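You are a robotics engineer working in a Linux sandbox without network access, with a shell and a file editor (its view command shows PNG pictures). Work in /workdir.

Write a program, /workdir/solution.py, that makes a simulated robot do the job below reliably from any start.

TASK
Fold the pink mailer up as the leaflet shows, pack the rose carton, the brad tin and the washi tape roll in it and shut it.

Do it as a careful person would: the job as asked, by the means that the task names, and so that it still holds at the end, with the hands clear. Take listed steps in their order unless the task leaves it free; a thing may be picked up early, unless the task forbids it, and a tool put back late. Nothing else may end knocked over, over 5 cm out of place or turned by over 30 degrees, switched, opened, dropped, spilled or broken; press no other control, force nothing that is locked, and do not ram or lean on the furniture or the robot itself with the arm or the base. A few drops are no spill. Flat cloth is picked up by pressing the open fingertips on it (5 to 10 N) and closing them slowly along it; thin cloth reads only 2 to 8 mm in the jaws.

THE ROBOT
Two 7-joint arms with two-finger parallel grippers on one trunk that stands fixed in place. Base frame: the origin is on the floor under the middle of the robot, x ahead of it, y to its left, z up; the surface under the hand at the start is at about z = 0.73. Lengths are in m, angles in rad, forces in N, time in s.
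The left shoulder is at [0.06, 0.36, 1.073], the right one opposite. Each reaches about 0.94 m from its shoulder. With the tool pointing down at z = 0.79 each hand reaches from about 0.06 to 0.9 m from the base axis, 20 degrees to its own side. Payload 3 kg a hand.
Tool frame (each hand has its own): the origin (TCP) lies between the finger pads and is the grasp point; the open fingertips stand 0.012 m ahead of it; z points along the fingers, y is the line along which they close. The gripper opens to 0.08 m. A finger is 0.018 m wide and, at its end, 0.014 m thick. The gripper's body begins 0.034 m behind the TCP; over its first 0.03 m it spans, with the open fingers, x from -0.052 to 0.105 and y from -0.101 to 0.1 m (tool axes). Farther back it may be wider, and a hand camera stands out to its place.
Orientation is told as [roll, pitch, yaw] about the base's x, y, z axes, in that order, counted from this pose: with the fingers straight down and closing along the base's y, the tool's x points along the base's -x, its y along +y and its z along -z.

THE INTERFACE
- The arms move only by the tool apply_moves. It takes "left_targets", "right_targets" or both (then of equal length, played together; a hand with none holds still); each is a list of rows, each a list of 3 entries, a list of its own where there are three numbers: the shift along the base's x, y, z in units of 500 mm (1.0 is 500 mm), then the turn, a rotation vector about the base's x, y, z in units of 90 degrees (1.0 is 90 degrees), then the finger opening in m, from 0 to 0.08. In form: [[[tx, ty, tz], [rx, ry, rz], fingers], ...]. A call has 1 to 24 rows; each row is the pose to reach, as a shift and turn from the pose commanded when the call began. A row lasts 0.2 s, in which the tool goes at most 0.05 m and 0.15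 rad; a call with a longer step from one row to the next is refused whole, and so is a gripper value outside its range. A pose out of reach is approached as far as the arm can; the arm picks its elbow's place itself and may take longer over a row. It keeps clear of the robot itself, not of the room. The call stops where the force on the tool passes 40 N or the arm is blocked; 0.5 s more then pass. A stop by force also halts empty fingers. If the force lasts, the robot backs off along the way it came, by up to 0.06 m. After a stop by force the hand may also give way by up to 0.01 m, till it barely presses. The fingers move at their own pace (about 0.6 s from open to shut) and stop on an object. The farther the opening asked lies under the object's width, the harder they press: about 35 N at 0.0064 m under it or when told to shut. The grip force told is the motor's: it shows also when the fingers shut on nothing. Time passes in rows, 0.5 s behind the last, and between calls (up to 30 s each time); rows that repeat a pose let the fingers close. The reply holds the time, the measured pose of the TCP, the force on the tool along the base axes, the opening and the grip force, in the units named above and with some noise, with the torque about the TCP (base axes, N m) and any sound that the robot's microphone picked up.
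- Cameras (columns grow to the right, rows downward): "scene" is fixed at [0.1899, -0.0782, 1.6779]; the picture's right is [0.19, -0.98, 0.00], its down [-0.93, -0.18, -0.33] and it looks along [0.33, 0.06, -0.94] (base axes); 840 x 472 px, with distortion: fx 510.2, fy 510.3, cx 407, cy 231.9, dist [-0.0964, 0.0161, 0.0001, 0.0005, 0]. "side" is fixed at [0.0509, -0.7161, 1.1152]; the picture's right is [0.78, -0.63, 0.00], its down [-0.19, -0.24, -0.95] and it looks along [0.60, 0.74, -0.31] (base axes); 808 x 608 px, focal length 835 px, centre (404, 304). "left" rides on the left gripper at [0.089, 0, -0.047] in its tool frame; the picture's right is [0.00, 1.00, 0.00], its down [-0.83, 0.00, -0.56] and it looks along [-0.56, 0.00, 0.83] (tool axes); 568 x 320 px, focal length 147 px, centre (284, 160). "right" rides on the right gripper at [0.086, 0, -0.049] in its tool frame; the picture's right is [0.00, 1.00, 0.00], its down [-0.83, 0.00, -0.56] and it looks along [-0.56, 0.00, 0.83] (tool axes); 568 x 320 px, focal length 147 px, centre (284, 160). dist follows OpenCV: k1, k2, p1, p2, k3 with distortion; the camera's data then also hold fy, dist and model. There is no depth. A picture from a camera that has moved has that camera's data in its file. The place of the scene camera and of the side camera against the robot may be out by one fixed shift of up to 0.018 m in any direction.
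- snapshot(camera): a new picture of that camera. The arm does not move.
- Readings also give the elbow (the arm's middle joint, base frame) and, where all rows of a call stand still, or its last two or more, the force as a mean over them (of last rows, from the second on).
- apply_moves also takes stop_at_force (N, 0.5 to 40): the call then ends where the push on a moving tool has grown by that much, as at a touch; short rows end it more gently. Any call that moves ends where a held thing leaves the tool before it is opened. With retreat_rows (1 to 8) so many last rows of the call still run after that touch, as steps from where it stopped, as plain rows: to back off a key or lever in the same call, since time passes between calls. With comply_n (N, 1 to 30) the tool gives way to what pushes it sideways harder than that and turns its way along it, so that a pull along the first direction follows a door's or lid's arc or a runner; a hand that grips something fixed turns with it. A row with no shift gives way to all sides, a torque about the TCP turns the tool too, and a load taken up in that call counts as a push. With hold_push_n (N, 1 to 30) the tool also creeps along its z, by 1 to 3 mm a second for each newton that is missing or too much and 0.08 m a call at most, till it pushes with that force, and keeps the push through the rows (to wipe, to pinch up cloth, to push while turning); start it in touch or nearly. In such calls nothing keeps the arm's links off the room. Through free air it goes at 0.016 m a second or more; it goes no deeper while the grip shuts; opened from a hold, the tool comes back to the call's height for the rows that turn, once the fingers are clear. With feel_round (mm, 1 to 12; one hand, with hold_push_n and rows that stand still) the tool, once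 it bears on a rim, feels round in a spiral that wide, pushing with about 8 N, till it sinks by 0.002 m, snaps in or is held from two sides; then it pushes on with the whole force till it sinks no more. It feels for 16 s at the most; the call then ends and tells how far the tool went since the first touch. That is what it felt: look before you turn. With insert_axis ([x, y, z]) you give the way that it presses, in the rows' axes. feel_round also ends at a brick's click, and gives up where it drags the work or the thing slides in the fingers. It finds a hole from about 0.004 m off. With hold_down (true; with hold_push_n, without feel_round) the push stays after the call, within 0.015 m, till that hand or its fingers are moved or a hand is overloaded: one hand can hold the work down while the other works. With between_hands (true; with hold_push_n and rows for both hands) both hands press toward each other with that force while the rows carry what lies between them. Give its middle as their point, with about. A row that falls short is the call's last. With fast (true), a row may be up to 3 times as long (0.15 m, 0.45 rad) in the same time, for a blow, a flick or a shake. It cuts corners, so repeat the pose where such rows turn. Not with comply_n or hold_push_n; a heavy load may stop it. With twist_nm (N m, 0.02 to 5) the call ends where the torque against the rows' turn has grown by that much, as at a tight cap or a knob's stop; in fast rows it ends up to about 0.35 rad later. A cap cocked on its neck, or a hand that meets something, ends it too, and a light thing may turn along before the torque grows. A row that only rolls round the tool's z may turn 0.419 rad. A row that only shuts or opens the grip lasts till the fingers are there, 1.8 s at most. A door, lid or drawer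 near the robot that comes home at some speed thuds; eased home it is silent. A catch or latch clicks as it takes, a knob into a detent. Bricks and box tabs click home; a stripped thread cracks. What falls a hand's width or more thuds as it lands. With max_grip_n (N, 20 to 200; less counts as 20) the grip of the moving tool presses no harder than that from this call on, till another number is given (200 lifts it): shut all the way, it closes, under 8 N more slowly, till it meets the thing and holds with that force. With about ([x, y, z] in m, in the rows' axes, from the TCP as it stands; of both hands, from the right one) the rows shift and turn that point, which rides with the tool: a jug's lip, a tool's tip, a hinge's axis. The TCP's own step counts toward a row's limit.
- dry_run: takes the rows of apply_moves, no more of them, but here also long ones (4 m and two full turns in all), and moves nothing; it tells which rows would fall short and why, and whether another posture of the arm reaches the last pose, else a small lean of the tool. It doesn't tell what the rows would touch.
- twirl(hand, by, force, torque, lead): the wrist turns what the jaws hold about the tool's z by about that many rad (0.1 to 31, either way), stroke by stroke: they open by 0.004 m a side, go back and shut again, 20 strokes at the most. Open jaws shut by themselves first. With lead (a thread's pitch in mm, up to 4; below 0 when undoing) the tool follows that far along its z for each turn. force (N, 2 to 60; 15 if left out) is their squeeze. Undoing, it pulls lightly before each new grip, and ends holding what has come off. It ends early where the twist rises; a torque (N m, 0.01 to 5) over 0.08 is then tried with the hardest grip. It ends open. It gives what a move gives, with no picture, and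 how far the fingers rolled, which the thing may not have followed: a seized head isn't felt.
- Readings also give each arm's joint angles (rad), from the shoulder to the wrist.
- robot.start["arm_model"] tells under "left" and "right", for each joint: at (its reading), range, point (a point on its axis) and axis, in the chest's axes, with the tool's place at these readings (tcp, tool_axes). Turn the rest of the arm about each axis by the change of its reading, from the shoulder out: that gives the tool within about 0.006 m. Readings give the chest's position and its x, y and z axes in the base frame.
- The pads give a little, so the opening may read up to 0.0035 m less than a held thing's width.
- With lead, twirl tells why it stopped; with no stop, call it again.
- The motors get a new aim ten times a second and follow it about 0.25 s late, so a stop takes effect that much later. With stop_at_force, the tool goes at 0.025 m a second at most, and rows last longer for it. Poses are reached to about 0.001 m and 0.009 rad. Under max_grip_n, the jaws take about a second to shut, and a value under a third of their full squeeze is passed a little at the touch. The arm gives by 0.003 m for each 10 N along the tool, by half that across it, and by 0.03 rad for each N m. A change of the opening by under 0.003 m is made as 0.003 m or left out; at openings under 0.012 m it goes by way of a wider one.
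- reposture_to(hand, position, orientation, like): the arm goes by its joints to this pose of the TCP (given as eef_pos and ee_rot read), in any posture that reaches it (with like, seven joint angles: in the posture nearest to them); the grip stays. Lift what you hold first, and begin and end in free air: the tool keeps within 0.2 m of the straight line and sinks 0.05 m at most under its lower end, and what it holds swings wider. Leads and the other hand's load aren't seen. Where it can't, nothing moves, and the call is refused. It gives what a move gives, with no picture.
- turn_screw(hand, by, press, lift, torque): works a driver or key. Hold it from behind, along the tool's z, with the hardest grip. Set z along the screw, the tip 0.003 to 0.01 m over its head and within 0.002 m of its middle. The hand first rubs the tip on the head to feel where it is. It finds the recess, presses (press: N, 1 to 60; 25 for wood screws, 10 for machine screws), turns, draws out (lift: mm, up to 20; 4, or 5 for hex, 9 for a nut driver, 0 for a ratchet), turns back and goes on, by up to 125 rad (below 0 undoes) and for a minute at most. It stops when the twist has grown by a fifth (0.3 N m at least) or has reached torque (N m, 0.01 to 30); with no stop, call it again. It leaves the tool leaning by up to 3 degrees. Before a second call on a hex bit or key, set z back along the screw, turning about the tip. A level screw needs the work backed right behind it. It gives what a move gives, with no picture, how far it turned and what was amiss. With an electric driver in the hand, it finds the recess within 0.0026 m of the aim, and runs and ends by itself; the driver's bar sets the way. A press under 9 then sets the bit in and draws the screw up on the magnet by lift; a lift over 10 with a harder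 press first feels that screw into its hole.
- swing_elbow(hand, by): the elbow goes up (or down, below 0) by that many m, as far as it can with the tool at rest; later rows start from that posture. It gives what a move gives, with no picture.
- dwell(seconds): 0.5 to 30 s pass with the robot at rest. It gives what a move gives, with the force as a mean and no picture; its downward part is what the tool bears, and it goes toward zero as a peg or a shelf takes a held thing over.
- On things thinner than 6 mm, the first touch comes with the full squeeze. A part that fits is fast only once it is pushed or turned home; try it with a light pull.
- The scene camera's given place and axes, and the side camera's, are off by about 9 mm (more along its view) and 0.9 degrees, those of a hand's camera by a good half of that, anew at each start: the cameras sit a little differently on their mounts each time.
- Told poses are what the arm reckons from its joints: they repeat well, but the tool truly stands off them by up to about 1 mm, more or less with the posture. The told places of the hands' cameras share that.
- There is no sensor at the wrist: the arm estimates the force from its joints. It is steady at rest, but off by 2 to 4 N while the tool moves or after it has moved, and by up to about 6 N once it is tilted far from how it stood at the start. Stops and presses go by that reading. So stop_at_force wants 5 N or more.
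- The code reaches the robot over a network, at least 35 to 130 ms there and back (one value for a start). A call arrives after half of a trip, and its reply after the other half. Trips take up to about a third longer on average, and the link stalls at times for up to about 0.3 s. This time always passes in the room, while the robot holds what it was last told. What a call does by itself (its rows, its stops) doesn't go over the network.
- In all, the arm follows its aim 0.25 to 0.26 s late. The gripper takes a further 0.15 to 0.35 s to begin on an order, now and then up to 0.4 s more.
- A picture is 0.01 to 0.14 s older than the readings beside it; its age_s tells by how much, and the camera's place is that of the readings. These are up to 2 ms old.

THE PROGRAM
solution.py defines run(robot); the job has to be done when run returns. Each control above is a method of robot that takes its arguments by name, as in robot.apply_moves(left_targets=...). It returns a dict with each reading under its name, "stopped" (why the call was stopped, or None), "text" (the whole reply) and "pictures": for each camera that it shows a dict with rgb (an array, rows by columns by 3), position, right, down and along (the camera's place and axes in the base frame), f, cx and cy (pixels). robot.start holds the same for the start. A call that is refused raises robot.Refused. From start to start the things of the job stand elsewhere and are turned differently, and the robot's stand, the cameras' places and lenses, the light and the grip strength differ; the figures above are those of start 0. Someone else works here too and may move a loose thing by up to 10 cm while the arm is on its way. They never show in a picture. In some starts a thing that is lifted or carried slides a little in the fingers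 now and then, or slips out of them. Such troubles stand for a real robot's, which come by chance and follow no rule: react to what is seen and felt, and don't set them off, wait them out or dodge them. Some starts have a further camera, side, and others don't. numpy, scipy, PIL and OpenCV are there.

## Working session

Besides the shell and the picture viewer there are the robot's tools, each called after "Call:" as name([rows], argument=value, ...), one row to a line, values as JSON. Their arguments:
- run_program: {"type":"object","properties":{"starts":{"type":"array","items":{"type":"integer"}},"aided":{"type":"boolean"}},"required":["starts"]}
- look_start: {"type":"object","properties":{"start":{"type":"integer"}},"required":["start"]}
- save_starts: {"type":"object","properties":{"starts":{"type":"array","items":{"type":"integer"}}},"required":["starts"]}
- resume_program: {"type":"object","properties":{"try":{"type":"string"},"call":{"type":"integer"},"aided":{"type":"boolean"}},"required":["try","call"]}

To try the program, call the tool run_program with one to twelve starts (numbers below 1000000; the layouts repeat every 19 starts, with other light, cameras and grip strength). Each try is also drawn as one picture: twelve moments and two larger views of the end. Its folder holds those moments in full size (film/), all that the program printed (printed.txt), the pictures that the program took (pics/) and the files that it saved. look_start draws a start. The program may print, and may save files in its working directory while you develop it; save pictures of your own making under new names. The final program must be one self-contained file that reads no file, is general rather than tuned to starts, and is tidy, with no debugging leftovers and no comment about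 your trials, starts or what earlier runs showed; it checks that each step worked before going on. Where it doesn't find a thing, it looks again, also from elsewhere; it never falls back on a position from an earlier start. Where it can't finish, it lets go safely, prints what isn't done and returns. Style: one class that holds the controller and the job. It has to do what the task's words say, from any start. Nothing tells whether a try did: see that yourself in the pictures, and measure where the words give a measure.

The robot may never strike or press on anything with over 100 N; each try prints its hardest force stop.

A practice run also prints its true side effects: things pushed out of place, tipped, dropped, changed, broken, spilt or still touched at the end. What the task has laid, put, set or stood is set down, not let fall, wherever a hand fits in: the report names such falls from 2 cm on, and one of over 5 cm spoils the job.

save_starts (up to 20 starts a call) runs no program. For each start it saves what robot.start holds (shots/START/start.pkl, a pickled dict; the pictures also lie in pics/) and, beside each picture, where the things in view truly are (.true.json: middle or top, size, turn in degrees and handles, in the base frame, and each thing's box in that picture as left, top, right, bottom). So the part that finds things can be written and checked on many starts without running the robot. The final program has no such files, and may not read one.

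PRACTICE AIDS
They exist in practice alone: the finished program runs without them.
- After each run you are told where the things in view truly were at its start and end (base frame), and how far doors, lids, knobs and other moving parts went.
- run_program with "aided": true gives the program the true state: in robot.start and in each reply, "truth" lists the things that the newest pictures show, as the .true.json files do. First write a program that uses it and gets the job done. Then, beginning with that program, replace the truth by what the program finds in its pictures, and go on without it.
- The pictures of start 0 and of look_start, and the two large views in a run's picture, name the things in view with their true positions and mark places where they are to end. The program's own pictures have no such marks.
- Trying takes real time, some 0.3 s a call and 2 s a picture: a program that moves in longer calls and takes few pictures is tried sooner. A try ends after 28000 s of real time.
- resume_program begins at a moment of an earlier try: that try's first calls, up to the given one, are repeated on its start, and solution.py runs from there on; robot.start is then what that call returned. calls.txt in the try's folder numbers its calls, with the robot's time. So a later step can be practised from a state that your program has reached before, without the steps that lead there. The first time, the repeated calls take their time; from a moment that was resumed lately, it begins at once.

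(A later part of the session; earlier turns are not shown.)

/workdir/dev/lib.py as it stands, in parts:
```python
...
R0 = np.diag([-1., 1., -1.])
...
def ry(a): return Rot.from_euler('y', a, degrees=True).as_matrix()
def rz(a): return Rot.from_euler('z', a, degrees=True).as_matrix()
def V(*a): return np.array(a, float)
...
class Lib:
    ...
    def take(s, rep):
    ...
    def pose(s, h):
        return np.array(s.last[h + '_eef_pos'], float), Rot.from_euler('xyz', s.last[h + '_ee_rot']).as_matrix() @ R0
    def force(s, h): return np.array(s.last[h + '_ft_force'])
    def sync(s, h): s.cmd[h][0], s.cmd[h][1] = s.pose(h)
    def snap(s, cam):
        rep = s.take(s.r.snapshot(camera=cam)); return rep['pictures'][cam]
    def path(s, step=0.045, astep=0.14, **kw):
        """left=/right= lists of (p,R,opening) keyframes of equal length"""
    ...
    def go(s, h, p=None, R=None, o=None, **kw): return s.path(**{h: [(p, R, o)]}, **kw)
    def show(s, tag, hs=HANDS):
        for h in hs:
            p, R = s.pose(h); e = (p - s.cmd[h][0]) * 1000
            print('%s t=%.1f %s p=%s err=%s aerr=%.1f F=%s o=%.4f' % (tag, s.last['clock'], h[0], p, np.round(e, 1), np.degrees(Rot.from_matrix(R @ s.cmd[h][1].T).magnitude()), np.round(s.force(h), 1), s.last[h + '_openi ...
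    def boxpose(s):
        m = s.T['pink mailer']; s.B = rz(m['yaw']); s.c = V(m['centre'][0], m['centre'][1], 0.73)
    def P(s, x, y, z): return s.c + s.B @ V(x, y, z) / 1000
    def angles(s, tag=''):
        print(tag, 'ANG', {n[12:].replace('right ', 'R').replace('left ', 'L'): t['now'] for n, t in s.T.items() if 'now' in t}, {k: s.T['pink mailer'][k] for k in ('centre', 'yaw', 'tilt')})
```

View /workdir/v/a.png

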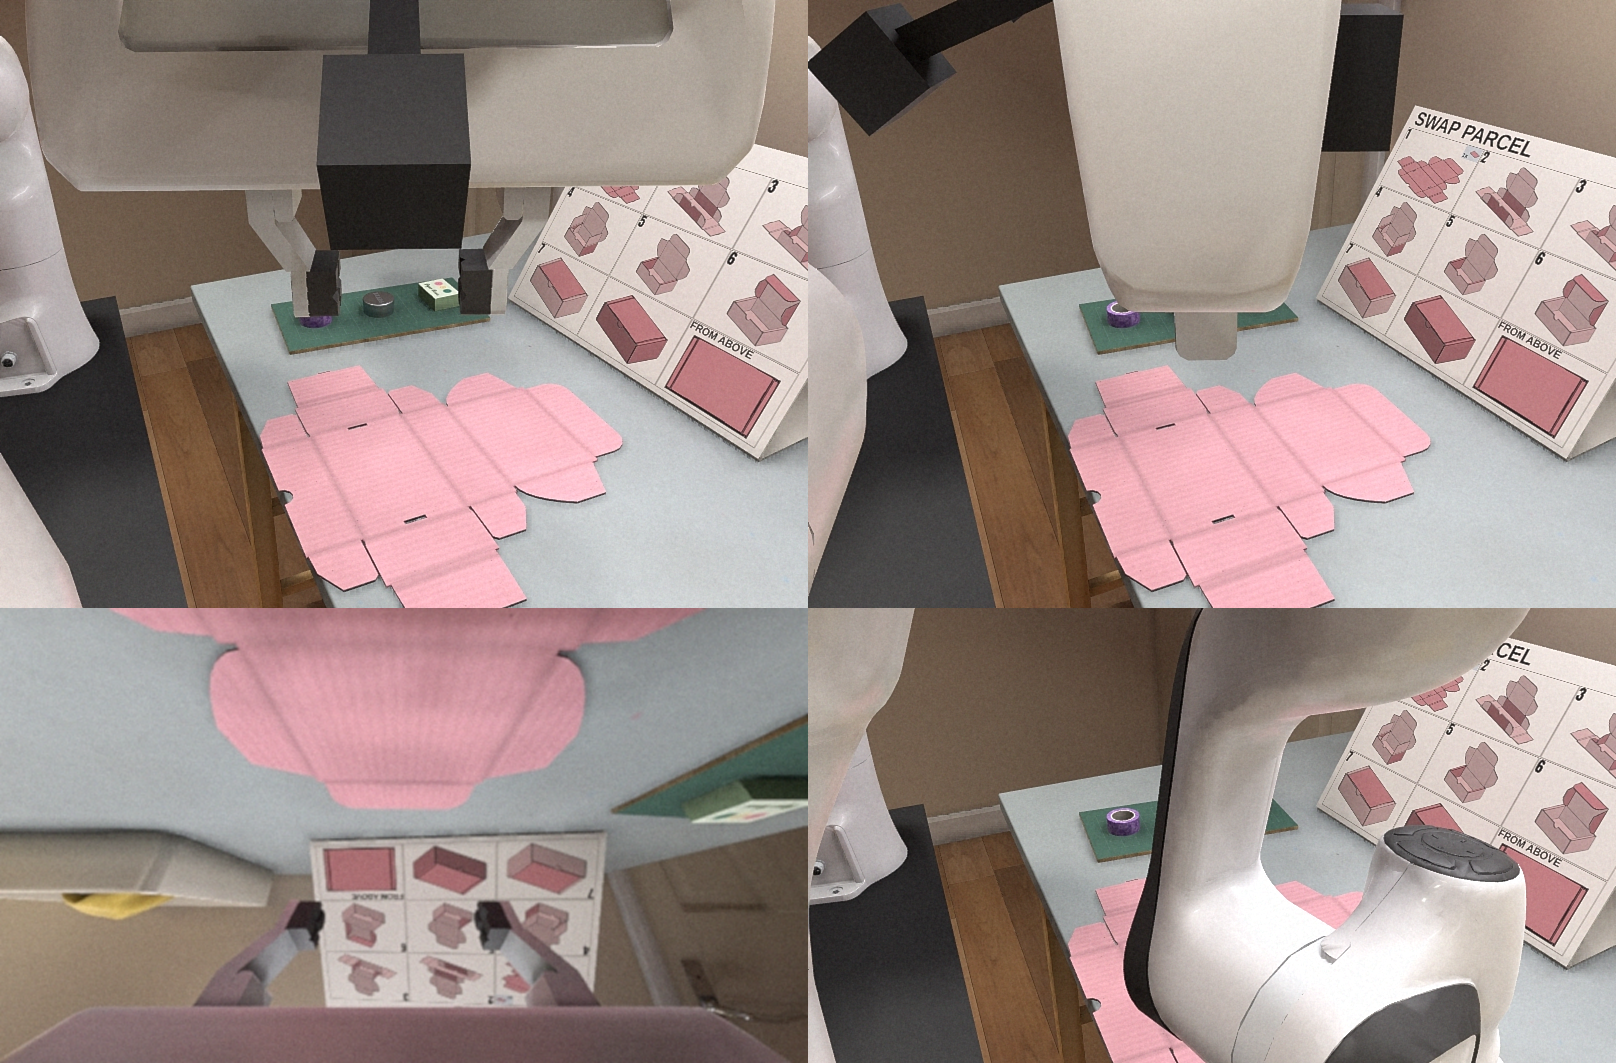

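```bash
cd /workdir; cat >> dev/lib.py <<'E'
    def press(s, h, n=8, rows=6, **kw):
        o = s.cmd[h][2]
        rep = s.take(s.r.apply_moves(**{h + '_targets': [[[0, 0, 0], [0, 0, 0], o]] * rows}, hold_push_n=n, **kw))
        if rep['stopped']: print('   STOP', rep['stopped'])
        return rep
    def tail(s, rep): print('      ', [l for l in rep['text'].split('\n') if not l.startswith(('left', 'right', 'chest', 'clock'))])
E
cat > dev/e2.py <<'E'
def run(robot):
    s = Lib(robot); s.boxpose(); B = s.B
    Rc = ry(34) @ R0
    def cam_at(p): return p - Rc @ V(.086, 0, -.049)
    for x, y in [(0, 0), (110, 0), (-110, 0), (0, 150), (60, 100)]:
        s.go('right', cam_at(s.P(x, y, 135 if x else 150)), Rc); s.snap('right')
    s.go('right', s.P(260, 0, 150), R0, 0.0)
    # holder: wide axis along box Y, camera outward (left)
    RL = B @ ry(-15) @ R0
    s.go('left', s.P(-40, 0, 150), RL, 0.04); s.go('left', s.P(-40, 0, 25)); s.show('pre')
    s.go('left', s.P(-40, 0, 19), step=.003)
    rep = s.press('left', 10, 10, hold_down=True); s.tail(rep); s.show('held')
    RR = B @ rz(90) @ R0
    s.go('right', s.P(195 + 14 + 4, 25, 40), RR); s.go('right', s.P(195 + 14 + 4, 25, 13), step=.01); s.show('down', ['right'])
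    for x in (196, 194, 193, 192, 191, 190):
        s.go('right', s.P(x + 14, 25, 12.8), step=.002); s.show('x%d' % x)
        if abs(s.force('right') @ B[:, 0]) > 5: break
    r = x - 83.2
    for a in (3, 8, 15, 30):
        s.go('right', s.P(83.2 + r * np.cos(np.radians(a)) + 14, 25, 12.8 + r * np.sin(np.radians(a))), step=.004); s.show('a%d' % a)
        s.snap('side'); s.angles()
    s.go('right', s.P(240, 25, 80)); s.snap('side'); s.angles()
E
cat dev/lib.py dev/e2.py > solution.py
```

```text
(no output)
```

Call:
run_program(starts=[2], aided=true)

```text
start 2: the program ran to its end; ended at 31 s after 32 calls; force stops 0; side effects: swap box is still touched; picture: runs/003_start2/film.png
truly, at the start (base frame, m): pink mailer middle [0.393, -0.012, 0.731], turned -97.0 degrees; rose carton middle [0.567, 0.254, 0.746], turned -95.0 degrees; pink mailer inside top [0.397, -0.012, 0.733], turned -97.0 degrees; brad tin middle [0.479, 0.271, 0.746], turned -101.0 degrees; washi tape roll middle [0.39, 0.288, 0.746], turned -101.0 degrees; pink mailer right lid wing middle [0.535, -0.121, 0.731], turned to 0.0 degrees (shut 90.0, open 0.0); pink mailer tuck flap middle [0.618, -0.04, 0.731], turned to -0.0 degrees (shut 90.0, open 0.0); pink mailer lid middle [0.546, -0.031, 0.731], turned to -0.0 degrees (shut 90.0, open 0.0); pink mailer right back ear middle [0.456, -0.123, 0.731], turned to 0.0 degrees (shut 90.0, open 0.0); small project board middle [0.479, 0.271, 0.733], turned -101.0 degrees; pink mailer back wall middle [0.47, -0.021, 0.731], turned to -0.0 degrees (shut 90.0, open 0.0); pink mailer left lid wing middle [0.558, 0.059, 0.731], turned to 0.0 degrees (shut 90.0, open 0.0); mailer leaflet middle [0.778, 0.091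, 0.863], turned -95.0 degrees; pink mailer right outer wall middle [0.379, -0.121, 0.731], turned to -0.0 degrees (shut 90.0, open 0.0); pink mailer right wall top middle [0.375, -0.15, 0.731], turned to -0.0 degrees (shut 90.0, open 0.0); pink mailer right inner wall middle [0.372, -0.179, 0.731], turned to -0.0 degrees (shut 90.0, open 0.0)
truly, at the end (base frame, m): pink mailer middle [0.393, -0.012, 0.731], turned -97.0 degrees; rose carton middle [0.567, 0.254, 0.746], turned -95.0 degrees; pink mailer inside top [0.397, -0.012, 0.733], turned -97.0 degrees; brad tin middle [0.479, 0.271, 0.746], turned -101.0 degrees; washi tape roll middle [0.39, 0.288, 0.746], turned -101.0 degrees; pink mailer left outer wall middle [0.407, 0.098, 0.732], turned to 0.0 degrees (shut 90.0, open 0.0); pink mailer back wall middle [0.471, -0.021, 0.732], turned to 0.0 degrees (shut 90.0, open 0.0); pink mailer front wall middle [0.316, -0.002, 0.732], turned to 0.0 degrees (shut 90.0, open 0.0); pink mailer left back ear middle [0.482, 0.08, 0.732], turned to 0.0 degrees (shut 90.0, open 0.0); pink mailer left front ear middle [0.33, 0.099, 0.732], turned to 0.0 degrees (shut 90.0, open 0.0); pink mailer left wall top middle [0.411, 0.127, 0.732], turned to -0.0 degrees (shut 90.0, open 0.0); pink mailer right inner wall middle [0.372, -0.179, 0.733], turned to -0.7 degrees (shut 90.0, open 0.0); pink mailer right wall top middle [0.375, -0.15, 0.733], turned to -1.0 degrees (shut 90.0, open 0.0); pink mailer left inner wall middle [0.414, 0.156, 0.732], turned to -0.0 degrees (shut 90.0, open 0.0); pink mailer right outer wall middle [0.379, -0.121, 0.732], turned to 1.7 degrees (shut 90.0, open 0.0); pink mailer lid middle [0.546, -0.031, 0.732], turned to 0.0 degrees (shut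 90.0, open 0.0)
truly, parts that move: pink mailer right lid wing turns from 90 (shut) to 0 (open) degrees: 0 at the start, 0 to 0 on the way, 0 at the end; pink mailer tuck flap turns from 90 (shut) to 0 (open) degrees: -0 at the start, -0 to -0 on the way, -0 at the end; pink mailer lid turns from 90 (shut) to 0 (open) degrees: -0 at the start, -0 to -0 on the way, 0 at the end; pink mailer right back ear turns from 90 (shut) to 0 (open) degrees: 0 at the start, 0 to 0 on the way, 0 at the end; pink mailer back wall turns from 90 (shut) to 0 (open) degrees: -0 at the start, -0 to -0 on the way, 0 at the end; pink mailer left lid wing turns from 90 (shut) to 0 (open) degrees: 0 at the start, 0 to 0 on the way, 0 at the end; pink mailer right outer wall turns from 90 (shut) to 0 (open) degrees: -0 at the start, -0 to 17.9 on the way, 1.7 at the end; pink mailer right wall top turns from 90 (shut) to 0 (open) degrees: -0 at the start, -1 to 11.9 on the way, -1 at the end
399
a3 t=25.3 r p=[ 0.3925 -0.2193  0.7478] err=[-0.3 -0.9 -0.6] aerr=0.3 F=[-0.4 -4.4 -2.4] o=0.0000
 ANG {'Rlid wing': 0.0, 'tuck flap': -0.0, 'lid': 0.0, 'Rback ear': 0.0, 'back wall': 0.0, 'Llid wing': 0.0, 'Router wall': 1.8, 'Rwall top': 0.7, 'Rinner wall': 0.5, 'Lback ear': 0.0, 'Louter wall': 0.0, 'front wall': 0.0, 'Lwall top': -0.0, 'Rfront ear': 0.0, 'Linner wall': -0.0, 'Lfront ear': 0.0} {'centre': [0.393, -0.011, 0.731], 'yaw': -97.0, 'tilt': 0}
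a8 t=26.6 l p=[0.3983 0.0268 0.7459] err=[ 0.4 -0.9 -3.1] aerr=0.1 F=[-1.7  4.3  9.1] o=0.0399
a8 t=26.6 r p=[ 0.3926 -0.2184  0.7577] err=[-0.4 -0.9 -0.1] aerr=0.3 F=[-0.1 -4.5 -0.1] o=0.0000
 ANG {'Rlid wing': 0.0, 'tuck flap': -0.0, 'lid': 0.0, 'Rback ear': 0.0, 'back wall': 0.0, 'Llid wing': 0.0, 'Router wall': 4.8, 'Rwall top': 3.0, 'Rinner wall': 2.5, 'Lback ear': 0.0, 'Louter wall': 0.0, 'front wall': 0.0, 'Lwall top': -0.0, 'Rfront ear': 0.0, 'Linner wall': -0.0, 'Lfront ear': 0.0} {'centre': [0.393, -0.011, 0.731], 'yaw': -97.0, 'tilt': 0}
a15 t=28.0 l p=[0.3983 0.0268 0.7459] err=[ 0.4 -0.9 -3.1] aerr=0.1 F=[-1.4  4.   8.5] o=0.0399
a15 t=28.0 r p=[ 0.3929 -0.2158  0.7701] err=[-0.4 -0.9 -0.6] aerr=0.3 F=[-1.5 -4.1 -2.4] o=0.0000
 ANG {'Rlid wing': 0.0, 'tuck flap': -0.0, 'lid': 0.0, 'Rback ear': 0.0, 'back wall': 0.0, 'Llid wing': 0.0, 'Router wall': 7.8, 'Rwall top': 6.8, 'Rinner wall': 6.2, 'Lback ear': 0.0, 'Louter wall': 0.0, 'front wall': 0.0, 'Lwall top': -0.0, 'Rfront ear': 0.0, 'Linner wall': -0.0, 'Lfront ear': 0.0} {'centre': [0.393, -0.011, 0.731], 'yaw': -97.0, 'tilt': 0}
a30 t=30.3 l p=[0.3983 0.0268 0.7459] err=[ 0.4 -0.9 -3.1] aerr=0.1 F=[-1.4  3.9  8.4] o=0.0399
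a30 t=30.3 r p=[ 0.3942 -0.2043  0.7964] err=[-0.4 -0.1 -0.3] aerr=0.2 F=[ 1.4 -2.8 -1.3] o=0.0000
 ANG {'Rlid wing': 0.0, 'tuck flap': -0.0, 'lid': 0.0, 'Rback ear': 0.0, 'back wall': 0.0, 'Llid wing': 0.0, 'Router wall': 17.9, 'Rwall top': 11.9, 'Rinner wall': 10.8, 'Lback ear': 0.0, 'Louter wall': 0.0, 'front wall': 0.0, 'Lwall top': -0.0, 'Rfront ear': 0.0, 'Linner wall': -0.0, 'Lfront ear': 0.0} {'centre': [0.393, -0.011, 0.731], 'yaw': -97.0, 'tilt': 0}
 ANG {'Rlid wing': 0.0, 'tuck flap': -0.0, 'lid': 0.0, 'Rback ear': 0.0, 'back wall': 0.0, 'Llid wing': 0.0, 'Router wall': 1.7, 'Rwall top': -1.0, 'Rinner wall': -0.7, 'Lback ear': 0.0, 'Louter wall': 0.0, 'front wall': 0.0, 'Lwall top': -0.0, 'Rfront ear': 0.0, 'Linner wall': -0.0, 'Lfront ear': 0.0} {'centre': [0.393, -0.012, 0.731], 'yaw': -97.0, 'tilt': 0}
```

```bash
cd /workdir; grep -v ANG runs/003_start2/printed.txt | head -30; ls runs/003_start2/pics runs/003_start2/film; cat > dev/rect.py <<'E'
import cv2, numpy as np, json, sys
def load(f):
    c=json.load(open(f[:-4]+'.json')); c['rgb']=cv2.imread(f); return c
def project(c,P):
    d=np.asarray(P)-np.array(c['position']); z=d@np.array(c['along']); x=d@np.array(c['right'])/z; y=d@np.array(c['down'])/z
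    if 'dist' in c:
        k1,k2,p1,p2,k3=c['dist']; r=x*x+y*y; g=1+k1*r+k2*r*r+k3*r**3
        x,y=x*g+2*p1*x*y+p2*(r+2*x*x), y*g+p1*(r+2*y*y)+2*p2*x*y
    return np.stack([c['cx']+c['f']*x,c['cy']+c.get('fy',c['f'])*y],-1)
def rect(c,cen,yaw,x0,x1,y0,y1,s,z=.733):
    X,Y=np.meshgrid(np.arange(x0,x1,1/s),np.arange(y1,y0,-1/s)); a=np.radians(yaw)
    P=np.stack([cen[0]+(X*np.cos(a)-Y*np.sin(a))/1000,cen[1]+(X*np.sin(a)+Y*np.cos(a))/1000,np.full_like(X,z)],-1)
    uv=(project(c,P)-.5).astype(np.float32)
    return cv2.remap(c['rgb'],uv[...,0],uv[...,1],cv2.INTER_CUBIC)
E
python3 - <<'E'
import sys; sys.path.insert(0,'/workdir/dev')
from rect import *
import glob
fs=sorted(glob.glob('/workdir/runs/003_start2/pics/*_right.png'))[1:]
print(fs)
a=rect(load(fs[0]),(.393,-.012),-97,-210,210,-120,70,4)
b=rect(load(fs[3]),(.393,-.012),-97,-210,210,70,265,4)
im=np.vstack([b,a]); im=cv2.convertScaleAbs(im,alpha=1.0,beta=0)
for x in range(-200,201,20): cv2.line(im,((x+210)*4,0),((x+210)*4,12),(0,0,0),1); cv2.putText(im,str(x),((x+210)*4-14,26),0,.45,(0,0,0))
for y in range(-100,261,20): cv2.line(im,(0,(265-y)*4),(12,(265-y)*4),(0,0,0),1); cv2.putText(im,str(y),(14,(265-y)*4+4),0,.45,(0,0,0))
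cv2.imwrite('/workdir/v/a.png',im)
E
```

```text
pre t=14.1 l p=[0.3982 0.0277 0.7552] err=[ 0.3 -0.   0.2] aerr=0.3 F=[0.4 1.1 3.1] o=0.0399
pre t=14.1 r p=[ 0.3613 -0.2701  0.8795] err=[-0.  -0.  -0.5] aerr=0.3 F=[-0.3 -1.4 -0.5] o=0.0000
       []
held t=17.8 l p=[0.3981 0.0265 0.7459] err=[ 0.2 -1.2 -3.1] aerr=0.1 F=[-2.5  1.7 10.8] o=0.0403
held t=17.8 r p=[ 0.3614 -0.27    0.8795] err=[ 0.1  0.1 -0.5] aerr=0.3 F=[-0.3 -1.4  0.1] o=0.0000
down t=20.2 r p=[ 0.3911 -0.226   0.7433] err=[-0.8  0.5  0.3] aerr=0.2 F=[ 0.4 -0.3  0.4] o=0.0000
x196 t=21.1 l p=[0.3983 0.0266 0.7459] err=[ 0.4 -1.1 -3.1] aerr=0.1 F=[-2.6  1.6 10.2] o=0.0403
x196 t=21.1 r p=[ 0.3917 -0.2237  0.7428] err=[-0.5 -0.2  0. ] aerr=0.2 F=[ 0.2 -0.3  0. ] o=0.0000
x194 t=21.9 l p=[0.3983 0.0266 0.7459] err=[ 0.4 -1.1 -3.1] aerr=0.1 F=[-2.6  1.4 10.4] o=0.0403
x194 t=21.9 r p=[ 0.3924 -0.2214  0.7429] err=[-0.1  0.1  0.1] aerr=0.2 F=[-0.1 -0.8 -0.7] o=0.0000
x193 t=22.7 l p=[0.3983 0.0266 0.7459] err=[ 0.4 -1.1 -3.1] aerr=0.1 F=[-2.7  1.4 10.4] o=0.0403
x193 t=22.7 r p=[ 0.392  -0.2206  0.7428] err=[-0.6 -0.1  0. ] aerr=0.2 F=[-0.3 -1.6 -1. ] o=0.0000
x192 t=23.5 l p=[0.3983 0.0266 0.7459] err=[ 0.4 -1.1 -3.1] aerr=0.1 F=[-2.7  1.7 10.8] o=0.0403
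x192 t=23.5 r p=[ 0.3926 -0.2202  0.7431] err=[-0.1 -0.7  0.3] aerr=0.3 F=[-0.1 -4.1 -0.5] o=0.0000
x191 t=24.2 l p=[0.3983 0.0268 0.746 ] err=[ 0.4 -0.9 -3. ] aerr=0.1 F=[-4.2  3.2 14.3] o=0.0403
x191 t=24.2 r p=[ 0.3927 -0.2199  0.7431] err=[-0.1 -1.4  0.3] aerr=0.3 F=[ 0.2 -7.1 -1. ] o=0.0000
a3 t=25.3 l p=[0.3983 0.0269 0.7459] err=[ 0.4 -0.8 -3.1] aerr=0.1 F=[-2.2  5.1 12. ] o=0.0399
a3 t=25.3 r p=[ 0.3925 -0.2193  0.7478] err=[-0.3 -0.9 -0.6] aerr=0.3 F=[-0.4 -4.4 -2.4] o=0.0000
a8 t=26.6 l p=[0.3983 0.0268 0.7459] err=[ 0.4 -0.9 -3.1] aerr=0.1 F=[-1.7  4.3  9.1] o=0.0399
a8 t=26.6 r p=[ 0.3926 -0.2184  0.7577] err=[-0.4 -0.9 -0.1] aerr=0.3 F=[-0.1 -4.5 -0.1] o=0.0000
a15 t=28.0 l p=[0.3983 0.0268 0.7459] err=[ 0.4 -0.9 -3.1] aerr=0.1 F=[-1.4  4.   8.5] o=0.0399
a15 t=28.0 r p=[ 0.3929 -0.2158  0.7701] err=[-0.4 -0.9 -0.6] aerr=0.3 F=[-1.5 -4.1 -2.4] o=0.0000
a30 t=30.3 l p=[0.3983 0.0268 0.7459] err=[ 0.4 -0.9 -3.1] aerr=0.1 F=[-1.4  3.9  8.4] o=0.0399
a30 t=30.3 r p=[ 0.3942 -0.2043  0.7964] err=[-0.4 -0.1 -0.3] aerr=0.2 F=[ 1.4 -2.8 -1.3] o=0.0000
runs/003_start2/film:
00_0s.png
01_7s.png
02_7s.png
03_13s.png
04_13s.png
05_19s.png
06_19s.png
07_24s.png
08_24s.png
09_30s.png
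10_30s.png
11_31s.png

runs/003_start2/pics:
000_left.json
000_left.png
000_right.json
000_right.png
000_scene.json
000_scene.png
000_side.json
000_side.png
002_right.json
002_right.png
004_right.json
004_right.png
006_right.json
006_right.png
009_right.json
009_right.png
011_right.json
011_right.png
028_side.json
028_side.png
030_side.json
030_side.png
032_side.json
032_side.png
035_side.json
035_side.png
037_side.json
037_side.png
['/workdir/runs/003_start2/pics/002_right.png', '/workdir/runs/003_start2/pics/004_right.png', '/workdir/runs/003_start2/pics/006_right.png', '/workdir/runs/003_start2/pics/009_right.png', '/workdir/runs/003_start2/pics/011_right.png']
```

View /workdir/v/a.png

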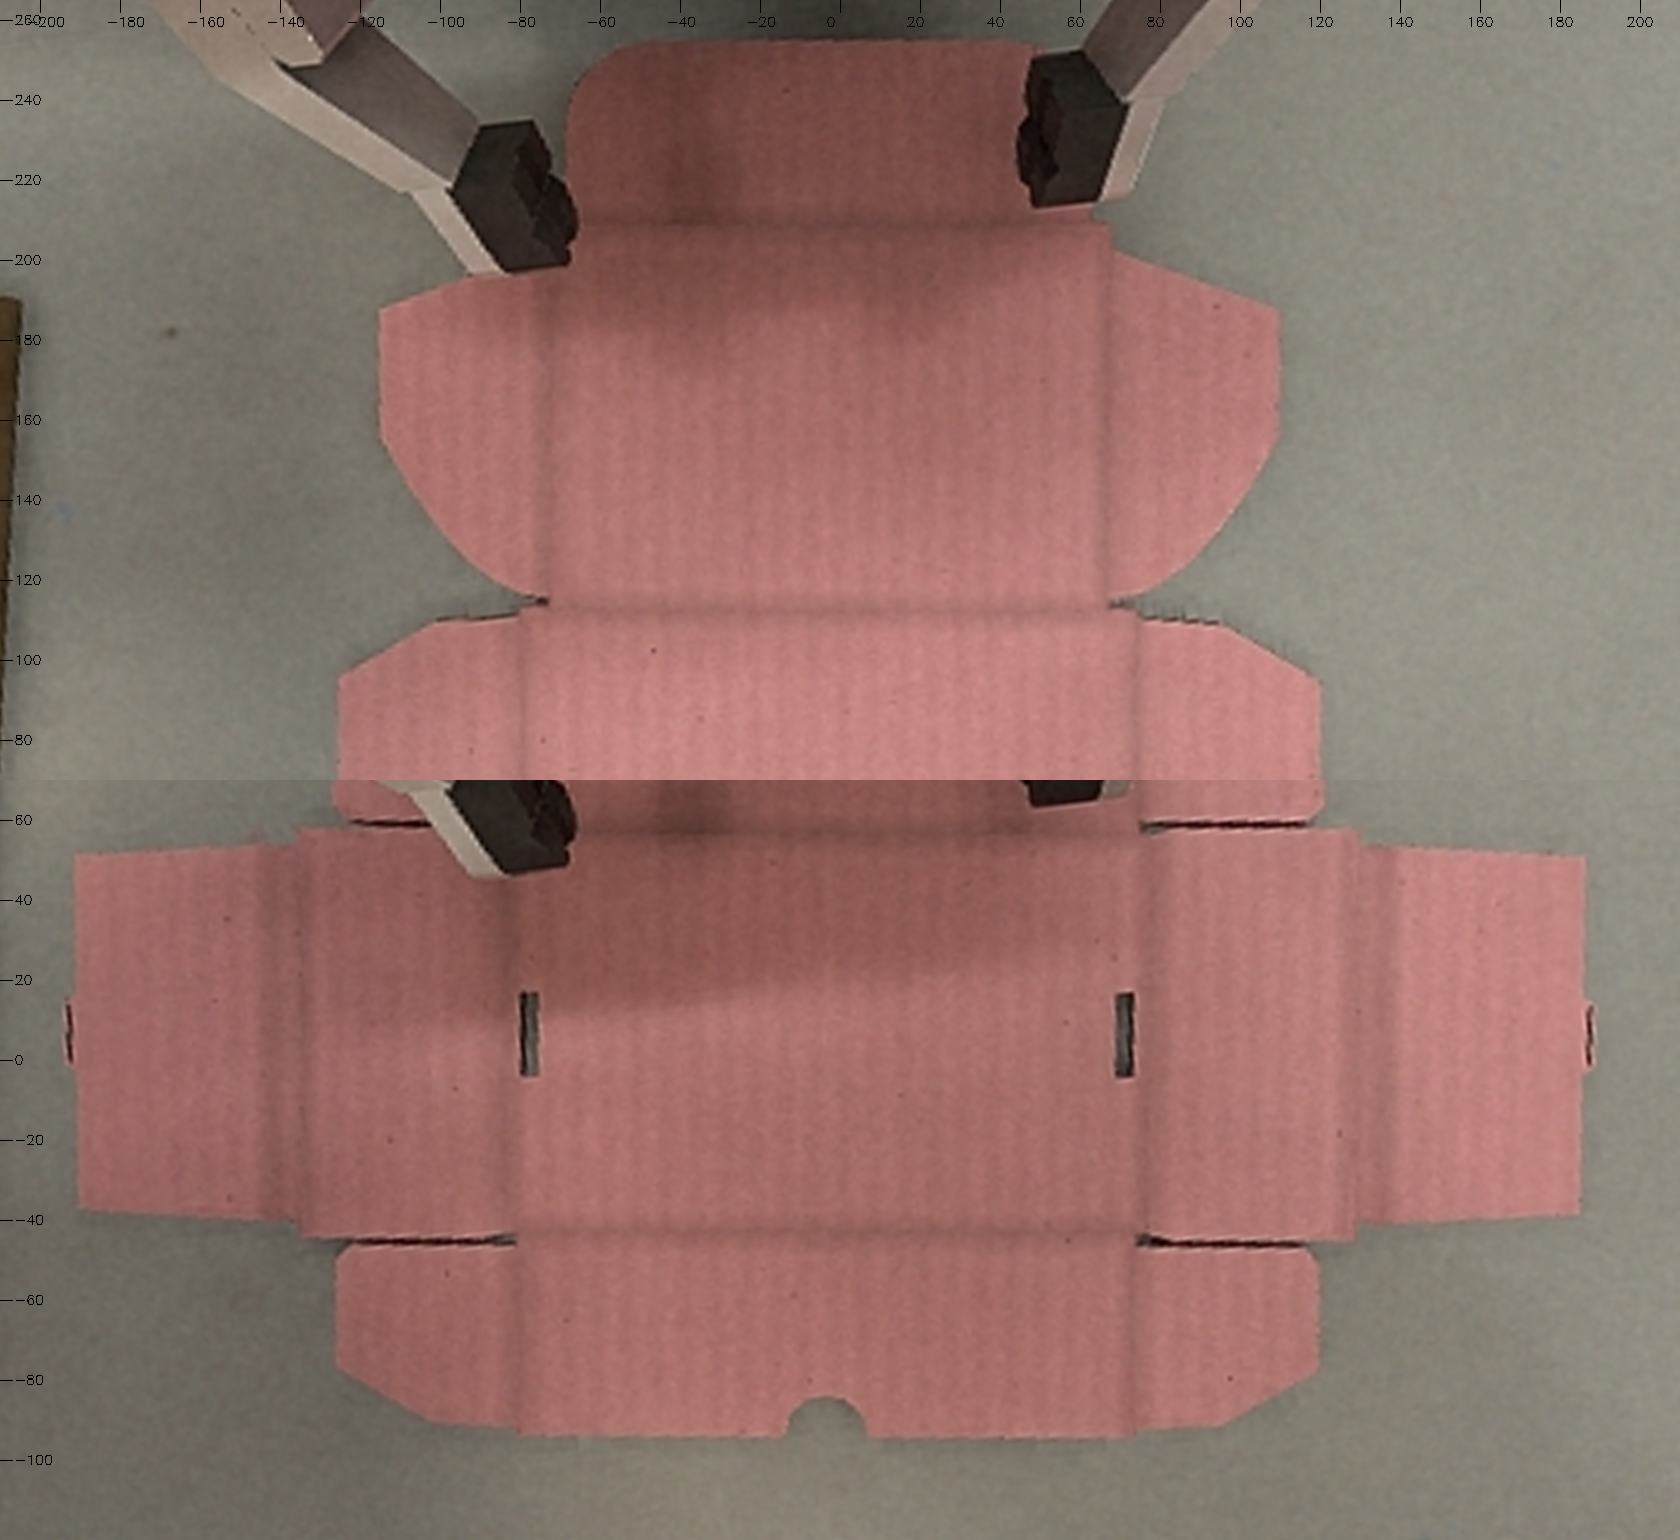

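View /workdir/runs/003_start2/film.png

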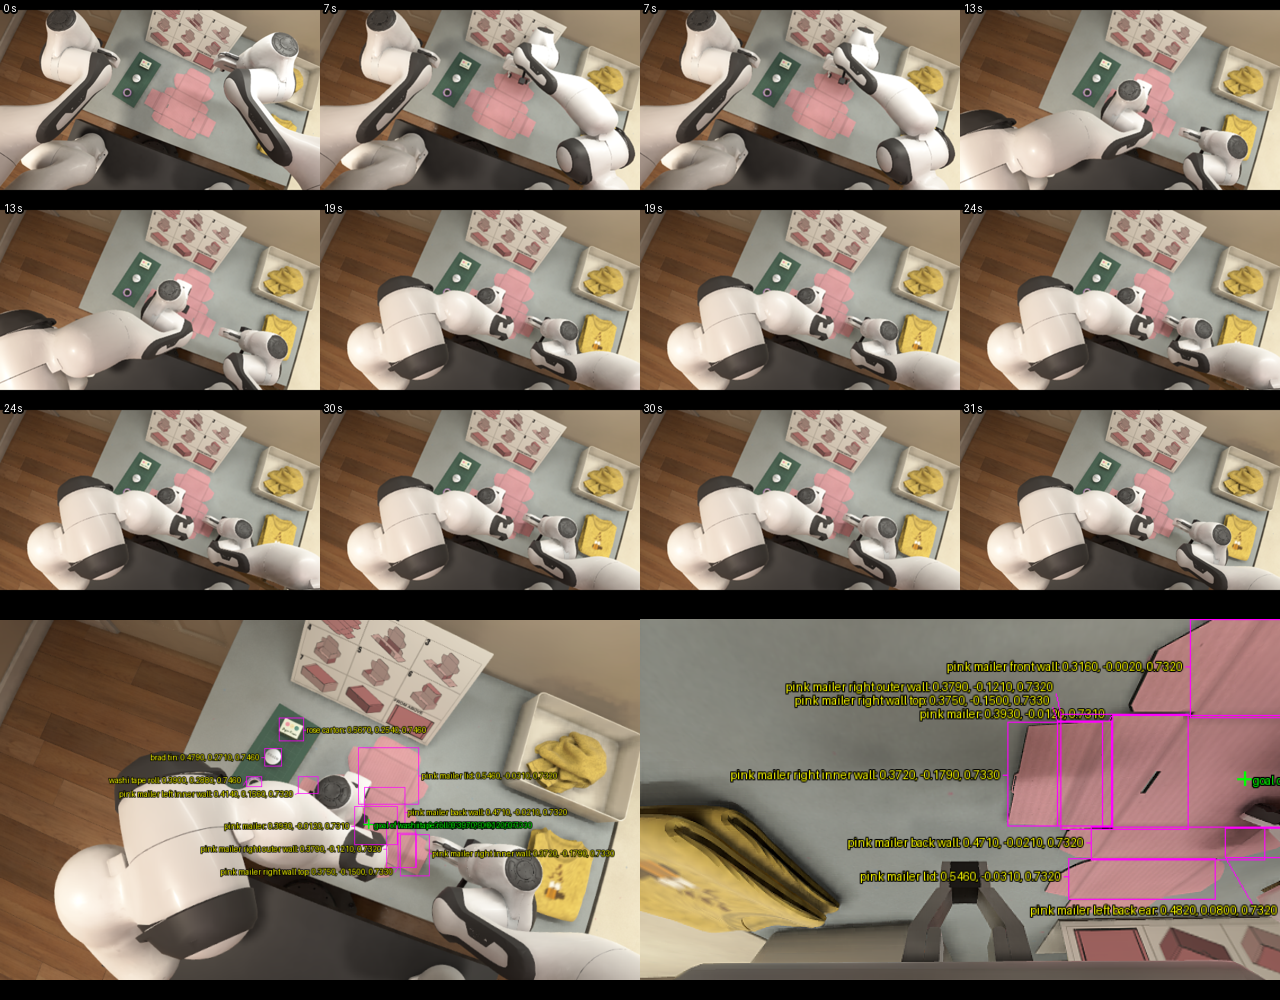

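```bash
cd /workdir
cat >> dev/lib.py <<'E'
    def tcp(s, pt, R, off): return s.P(*pt) - R @ V(*off) / 1000
    def ang(s, tag, cams, *names):
        for c in cams: s.snap(c)
        m = s.T['pink mailer']
        print(tag, 't=%.0f' % s.last['clock'], {n: s.T.get('pink mailer ' + n, {}).get('now') for n in names}, m['centre'], m['yaw'], m['tilt'])
    def hold(s, h, pt, R, o, n=10, off=(0, 0, 12)):
        s.path(**{h: [(s.tcp(V(*pt) + V(0, 0, 110), R, off), R, o), (s.tcp(V(*pt) + V(0, 0, 12), R, off), R, o)]})
        s.go(h, s.tcp(V(*pt) + V(0, 0, 2), R, off), step=.004)
        s.press(h, n, 10, hold_down=True); s.sync(h)
def sind(a): return np.sin(np.radians(a))
def cosd(a): return np.cos(np.radians(a))
E
cat > dev/e3.py <<'E'
def run(robot):
    s = Lib(robot); s.boxpose(); B = s.B
    s.hold('left', (-165, 0, 3), B @ R0, 0.05)
    R = B @ rz(180) @ R0; off = (0, -14, 12); X = 30; h = 'right'
    s.go(h, s.tcp((X, -110, 150), R, off), R, 0.0); s.go(h, s.tcp((X, -110, 15), R, off)); s.go(h, s.tcp((X, -108, .8), R, off), step=.006)
    f0 = s.force(h)
    for y in np.arange(-106, -99, .7):
        s.go(h, s.tcp((X, y, .8), R, off)); f = (s.force(h) - f0) @ B
        print('y %.1f' % y, np.round(f, 1), np.round((s.pose(h)[0] - s.cmd[h][0]) @ B * 1000, 1))
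        if f[1] < -3: break
    r = -51.5 - y
    def at(a, back=0):
        if a <= 90:
            drop = np.interp(a, [0, 40, 90], [-.8, 0, 12])
            return (X, -51.5 - r * cosd(a) - 1.5 * sind(a) - back, 1.5 + r * sind(a) - 1.5 * cosd(a) - drop)
        return (X, -51.5 - 40 * cosd(a) - 1.5 * sind(a) - back, 1.5 + 40 * sind(a) - 1.5 * cosd(a))
    def arc(a0, a1, d=4): s.path(right=[(s.tcp(at(a), R, off), R, 0.) for a in np.linspace(a0, a1, int(abs(a1 - a0) / d) + 2)[1:]])
    N = ('front wall', 'left outer wall', 'left wall top', 'left inner wall')
    arc(0, 20, 2); s.ang('20', ['right'], *N); s.show('', [h])
    arc(20, 60); s.ang('60', ['right'], *N); s.show('', [h])
    s.go(h, s.tcp(at(60, 35), R, off)); s.ang('rel', ['right'], *N)
    s.go(h, s.tcp(at(45, 10), R, off))
    arc(45, 90); s.ang('90', ['right'], *N)
    s.go(h, s.tcp(at(90, 35), R, off)); s.ang('rel', ['right'], *N)
    s.take(robot.dwell(seconds=20)); s.ang('rel+20', ['right'], *N)
    s.go(h, s.tcp(at(90), R, off)); s.take(robot.dwell(seconds=20)); s.ang('90 held', ['right'], *N)
    s.go(h, s.tcp(at(90, 35), R, off)); s.ang('rel', ['right'], *N)
    for a in (110, 110, 125):
        s.go(h, s.tcp(at(90), R, off)); arc(90, a); s.ang(str(a), ['right'], *N)
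        s.go(h, s.tcp(at(a, 50), R, off)); s.ang('rel', ['right'], *N)
    s.take(robot.dwell(seconds=30)); s.ang('rel+30', ['right'], *N)
E
cat dev/lib.py dev/e3.py > solution.py
```

```text
(no output)
```

Call:
run_program(starts=[7], aided=true)

```text
start 7: the program ran to its end; ended at 116 s after 51 calls; force stops 0; side effects: swap box left inner is still touched; picture: runs/004_start7/film.png
truly, at the start (base frame, m): pink mailer middle [0.542, -0.197, 0.731], turned -74.0 degrees; rose carton middle [0.576, 0.264, 0.746], turned 51.0 degrees; pink mailer inside top [0.545, -0.196, 0.733], turned -74.0 degrees; brad tin middle [0.64, 0.201, 0.746], turned 45.0 degrees; washi tape roll middle [0.704, 0.137, 0.746], turned 45.0 degrees; pink mailer right back ear middle [0.644, -0.274, 0.731], turned to 0.0 degrees (shut 90.0, open 0.0); pink mailer right outer wall middle [0.572, -0.303, 0.731], turned to -0.0 degrees (shut 90.0, open 0.0); pink mailer back wall middle [0.617, -0.175, 0.731], turned to -0.0 degrees (shut 90.0, open 0.0); pink mailer right wall top middle [0.58, -0.331, 0.731], turned to -0.0 degrees (shut 90.0, open 0.0); pink mailer right lid wing middle [0.716, -0.242, 0.731], turned to 0.0 degrees (shut 90.0, open 0.0); pink mailer right inner wall middle [0.588, -0.359, 0.731], turned to -0.0 degrees (shut 90.0, open 0.0); small project board middle [0.64, 0.201, 0.733], turned 45.0 degrees; pink mailer lid middle [0.69, -0.154, 0.731], turned to -0.0 degrees (shut 90.0, open 0.0); pink mailer right front ear middle [0.496, -0.317, 0.731], turned to -0.0 degrees (shut 90.0, open 0.0); pink mailer front wall middle [0.467, -0.219, 0.731], turned to 0.0 degrees (shut 90.0, open 0.0); pink mailer left back ear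 middle [0.587, -0.078, 0.731], turned to 0.0 degrees (shut 90.0, open 0.0)
truly, at the end (base frame, m): pink mailer middle [0.545, -0.196, 0.732], turned -73.0 degrees; rose carton middle [0.576, 0.264, 0.746], turned 51.0 degrees; pink mailer inside top [0.549, -0.195, 0.733], turned -73.0 degrees; brad tin middle [0.64, 0.201, 0.746], turned 45.0 degrees; washi tape roll middle [0.704, 0.137, 0.746], turned 45.0 degrees; pink mailer left inner wall middle [0.496, -0.035, 0.731], turned to 0.1 degrees (shut 90.0, open 0.0); pink mailer left wall top middle [0.504, -0.063, 0.731], turned to -0.1 degrees (shut 90.0, open 0.0); pink mailer left outer wall middle [0.513, -0.091, 0.732], turned to -0.0 degrees (shut 90.0, open 0.0); pink mailer front wall middle [0.471, -0.219, 0.732], turned to 0.3 degrees (shut 90.0, open 0.0); pink mailer right front ear middle [0.502, -0.317, 0.732], turned to 0.0 degrees (shut 90.0, open 0.0); pink mailer left back ear middle [0.588, -0.076, 0.732], turned to -0.0 degrees (shut 90.0, open 0.0); pink mailer left front ear middle [0.442, -0.121, 0.732], turned to -0.0 degrees (shut 90.0, open 0.0); pink mailer right outer wall middle [0.577, -0.302, 0.732], turned to 0.0 degrees (shut 90.0, open 0.0); pink mailer right wall top middle [0.586, -0.33, 0.732], turned to -0.0 degrees (shut 90.0, open 0.0); pink mailer left lid wing middle [0.667, -0.064, 0.732], turned to 0.0 degrees (shut 90.0, open 0.0); pink mailer right inner wall middle [0.595, -0.358, 0.732], turned to -0.0 degrees (shut 90.0, open 0.0)
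truly, parts that move: pink mailer right back ear turns from 90 (shut) to 0 (open) degrees: 0 at the start, 0 to 0 on the way, 0 at the end; pink mailer right outer wall turns from 90 (shut) to 0 (open) degrees: -0 at the start, -0 to -0 on the way, 0 at the end; pink mailer back wall turns from 90 (shut) to 0 (open) degrees: -0 at the start, -0 to -0 on the way, -0 at the end; pink mailer right wall top turns from 90 (shut) to 0 (open) degrees: -0 at the start, -0 to -0 on the way, -0 at the end; pink mailer right lid wing turns from 90 (shut) to 0 (open) degrees: 0 at the start, 0 to 0 on the way, 0 at the end; pink mailer right inner wall turns from 90 (shut) to 0 (open) degrees: -0 at the start, -0 to -0 on the way, -0 at the end; pink mailer lid turns from 90 (shut) to 0 (open) degrees: -0 at the start, -0 to -0 on the way, -0 at the end; pink mailer right front ear turns from 90 (shut) to 0 (open) degrees: -0 at the start, -0 to -0 on the way, 0 at the end
.7] [-0.6 -0.1  0.5]
y -103.9 [-0.8 -0.5 -0.7] [-0.6 -0.9  0.4]
y -103.2 [-0.4 -0.8  0.1] [-0.6 -0.8  0.6]
y -102.5 [-1.7 -1.2  0.4] [-0.2 -0.4  0.5]
y -101.8 [ 0.4 -2.7  0.4] [-0.  -0.6  0.5]
y -101.1 [ 0.8 -2.8  0.4] [ 0.1 -0.8  0.6]
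y -100.4 [ 0.8 -2.6  0. ] [ 0.4 -1.   0.6]
y -99.7 [ 0.8 -2.3 -0.4] [ 0.2 -0.   0.6]
20 t=23 {'front wall': 0.3, 'left outer wall': -0.0, 'left wall top': -0.1, 'left inner wall': 0.1} [0.545, -0.196, 0.732] -73.0 0
 t=23.0 r p=[ 0.443  -0.2561  0.7592] err=[-0.3  0.4  0.2] aerr=0.2 F=[ 1.  -0.1 -1.1] o=0.0000
60 t=26 {'front wall': 0.3, 'left outer wall': -0.0, 'left wall top': -0.1, 'left inner wall': 0.1} [0.545, -0.196, 0.732] -73.0 0
 t=25.9 r p=[ 0.4627 -0.2502  0.7799] err=[-0.2  0.7  0.2] aerr=0.2 F=[-0.7 -1.8 -0.6] o=0.0000
rel t=27 {'front wall': 0.3, 'left outer wall': -0.0, 'left wall top': -0.1, 'left inner wall': 0.1} [0.545, -0.196, 0.732] -73.0 0
90 t=30 {'front wall': 0.3, 'left outer wall': -0.0, 'left wall top': -0.1, 'left inner wall': 0.1} [0.545, -0.196, 0.732] -73.0 0
rel t=31 {'front wall': 0.3, 'left outer wall': -0.0, 'left wall top': -0.1, 'left inner wall': 0.1} [0.545, -0.196, 0.732] -73.0 0
rel+20 t=52 {'front wall': 0.3, 'left outer wall': -0.0, 'left wall top': -0.1, 'left inner wall': 0.1} [0.545, -0.196, 0.732] -73.0 0
90 held t=73 {'front wall': 0.3, 'left outer wall': -0.0, 'left wall top': -0.1, 'left inner wall': 0.1} [0.545, -0.196, 0.732] -73.0 0
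rel t=74 {'front wall': 0.3, 'left outer wall': -0.0, 'left wall top': -0.1, 'left inner wall': 0.1} [0.545, -0.196, 0.732] -73.0 0
110 t=77 {'front wall': 0.3, 'left outer wall': -0.0, 'left wall top': -0.1, 'left inner wall': 0.1} [0.545, -0.196, 0.732] -73.0 0
rel t=78 {'front wall': 0.3, 'left outer wall': -0.0, 'left wall top': -0.1, 'left inner wall': 0.1} [0.545, -0.196, 0.732] -73.0 0
110 t=80 {'front wall': 0.3, 'left outer wall': 0.0, 'left wall top': -0.1, 'left inner wall': 0.1} [0.545, -0.196, 0.732] -73.0 0
rel t=82 {'front wall': 0.3, 'left outer wall': -0.0, 'left wall top': -0.1, 'left inner wall': 0.1} [0.545, -0.196, 0.732] -73.0 0
125 t=85 {'front wall': 0.3, 'left outer wall': -0.0, 'left wall top': -0.1, 'left inner wall': 0.1} [0.545, -0.196, 0.732] -73.0 0
rel t=86 {'front wall': 0.3, 'left outer wall': -0.0, 'left wall top': -0.1, 'left inner wall': 0.1} [0.545, -0.196, 0.732] -73.0 0
rel+30 t=116 {'front wall': 0.3, 'left outer wall': -0.0, 'left wall top': -0.1, 'left inner wall': 0.1} [0.545, -0.196, 0.732] -73.0 0
```

```bash
cd /workdir; cat $(ls -d runs/* | tail -1)/printed.txt
```

```text
y -106.0 [-0.7  0.1  0. ] [-0.2 -0.5  0. ]
y -105.3 [-0.8 -0.8 -0.2] [-0.4 -0.3  0.3]
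y -104.6 [-0.8 -0.5 -0.7] [-0.6 -0.1  0.5]
y -103.9 [-0.8 -0.5 -0.7] [-0.6 -0.9  0.4]
y -103.2 [-0.4 -0.8  0.1] [-0.6 -0.8  0.6]
y -102.5 [-1.7 -1.2  0.4] [-0.2 -0.4  0.5]
y -101.8 [ 0.4 -2.7  0.4] [-0.  -0.6  0.5]
y -101.1 [ 0.8 -2.8  0.4] [ 0.1 -0.8  0.6]
y -100.4 [ 0.8 -2.6  0. ] [ 0.4 -1.   0.6]
y -99.7 [ 0.8 -2.3 -0.4] [ 0.2 -0.   0.6]
20 t=23 {'front wall': 0.3, 'left outer wall': -0.0, 'left wall top': -0.1, 'left inner wall': 0.1} [0.545, -0.196, 0.732] -73.0 0
 t=23.0 r p=[ 0.443  -0.2561  0.7592] err=[-0.3  0.4  0.2] aerr=0.2 F=[ 1.  -0.1 -1.1] o=0.0000
60 t=26 {'front wall': 0.3, 'left outer wall': -0.0, 'left wall top': -0.1, 'left inner wall': 0.1} [0.545, -0.196, 0.732] -73.0 0
 t=25.9 r p=[ 0.4627 -0.2502  0.7799] err=[-0.2  0.7  0.2] aerr=0.2 F=[-0.7 -1.8 -0.6] o=0.0000
rel t=27 {'front wall': 0.3, 'left outer wall': -0.0, 'left wall top': -0.1, 'left inner wall': 0.1} [0.545, -0.196, 0.732] -73.0 0
90 t=30 {'front wall': 0.3, 'left outer wall': -0.0, 'left wall top': -0.1, 'left inner wall': 0.1} [0.545, -0.196, 0.732] -73.0 0
rel t=31 {'front wall': 0.3, 'left outer wall': -0.0, 'left wall top': -0.1, 'left inner wall': 0.1} [0.545, -0.196, 0.732] -73.0 0
rel+20 t=52 {'front wall': 0.3, 'left outer wall': -0.0, 'left wall top': -0.1, 'left inner wall': 0.1} [0.545, -0.196, 0.732] -73.0 0
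90 held t=73 {'front wall': 0.3, 'left outer wall': -0.0, 'left wall top': -0.1, 'left inner wall': 0.1} [0.545, -0.196, 0.732] -73.0 0
rel t=74 {'front wall': 0.3, 'left outer wall': -0.0, 'left wall top': -0.1, 'left inner wall': 0.1} [0.545, -0.196, 0.732] -73.0 0
110 t=77 {'front wall': 0.3, 'left outer wall': -0.0, 'left wall top': -0.1, 'left inner wall': 0.1} [0.545, -0.196, 0.732] -73.0 0
rel t=78 {'front wall': 0.3, 'left outer wall': -0.0, 'left wall top': -0.1, 'left inner wall': 0.1} [0.545, -0.196, 0.732] -73.0 0
110 t=80 {'front wall': 0.3, 'left outer wall': 0.0, 'left wall top': -0.1, 'left inner wall': 0.1} [0.545, -0.196, 0.732] -73.0 0
rel t=82 {'front wall': 0.3, 'left outer wall': -0.0, 'left wall top': -0.1, 'left inner wall': 0.1} [0.545, -0.196, 0.732] -73.0 0
125 t=85 {'front wall': 0.3, 'left outer wall': -0.0, 'left wall top': -0.1, 'left inner wall': 0.1} [0.545, -0.196, 0.732] -73.0 0
rel t=86 {'front wall': 0.3, 'left outer wall': -0.0, 'left wall top': -0.1, 'left inner wall': 0.1} [0.545, -0.196, 0.732] -73.0 0
rel+30 t=116 {'front wall': 0.3, 'left outer wall': -0.0, 'left wall top': -0.1, 'left inner wall': 0.1} [0.545, -0.196, 0.732] -73.0 0
```

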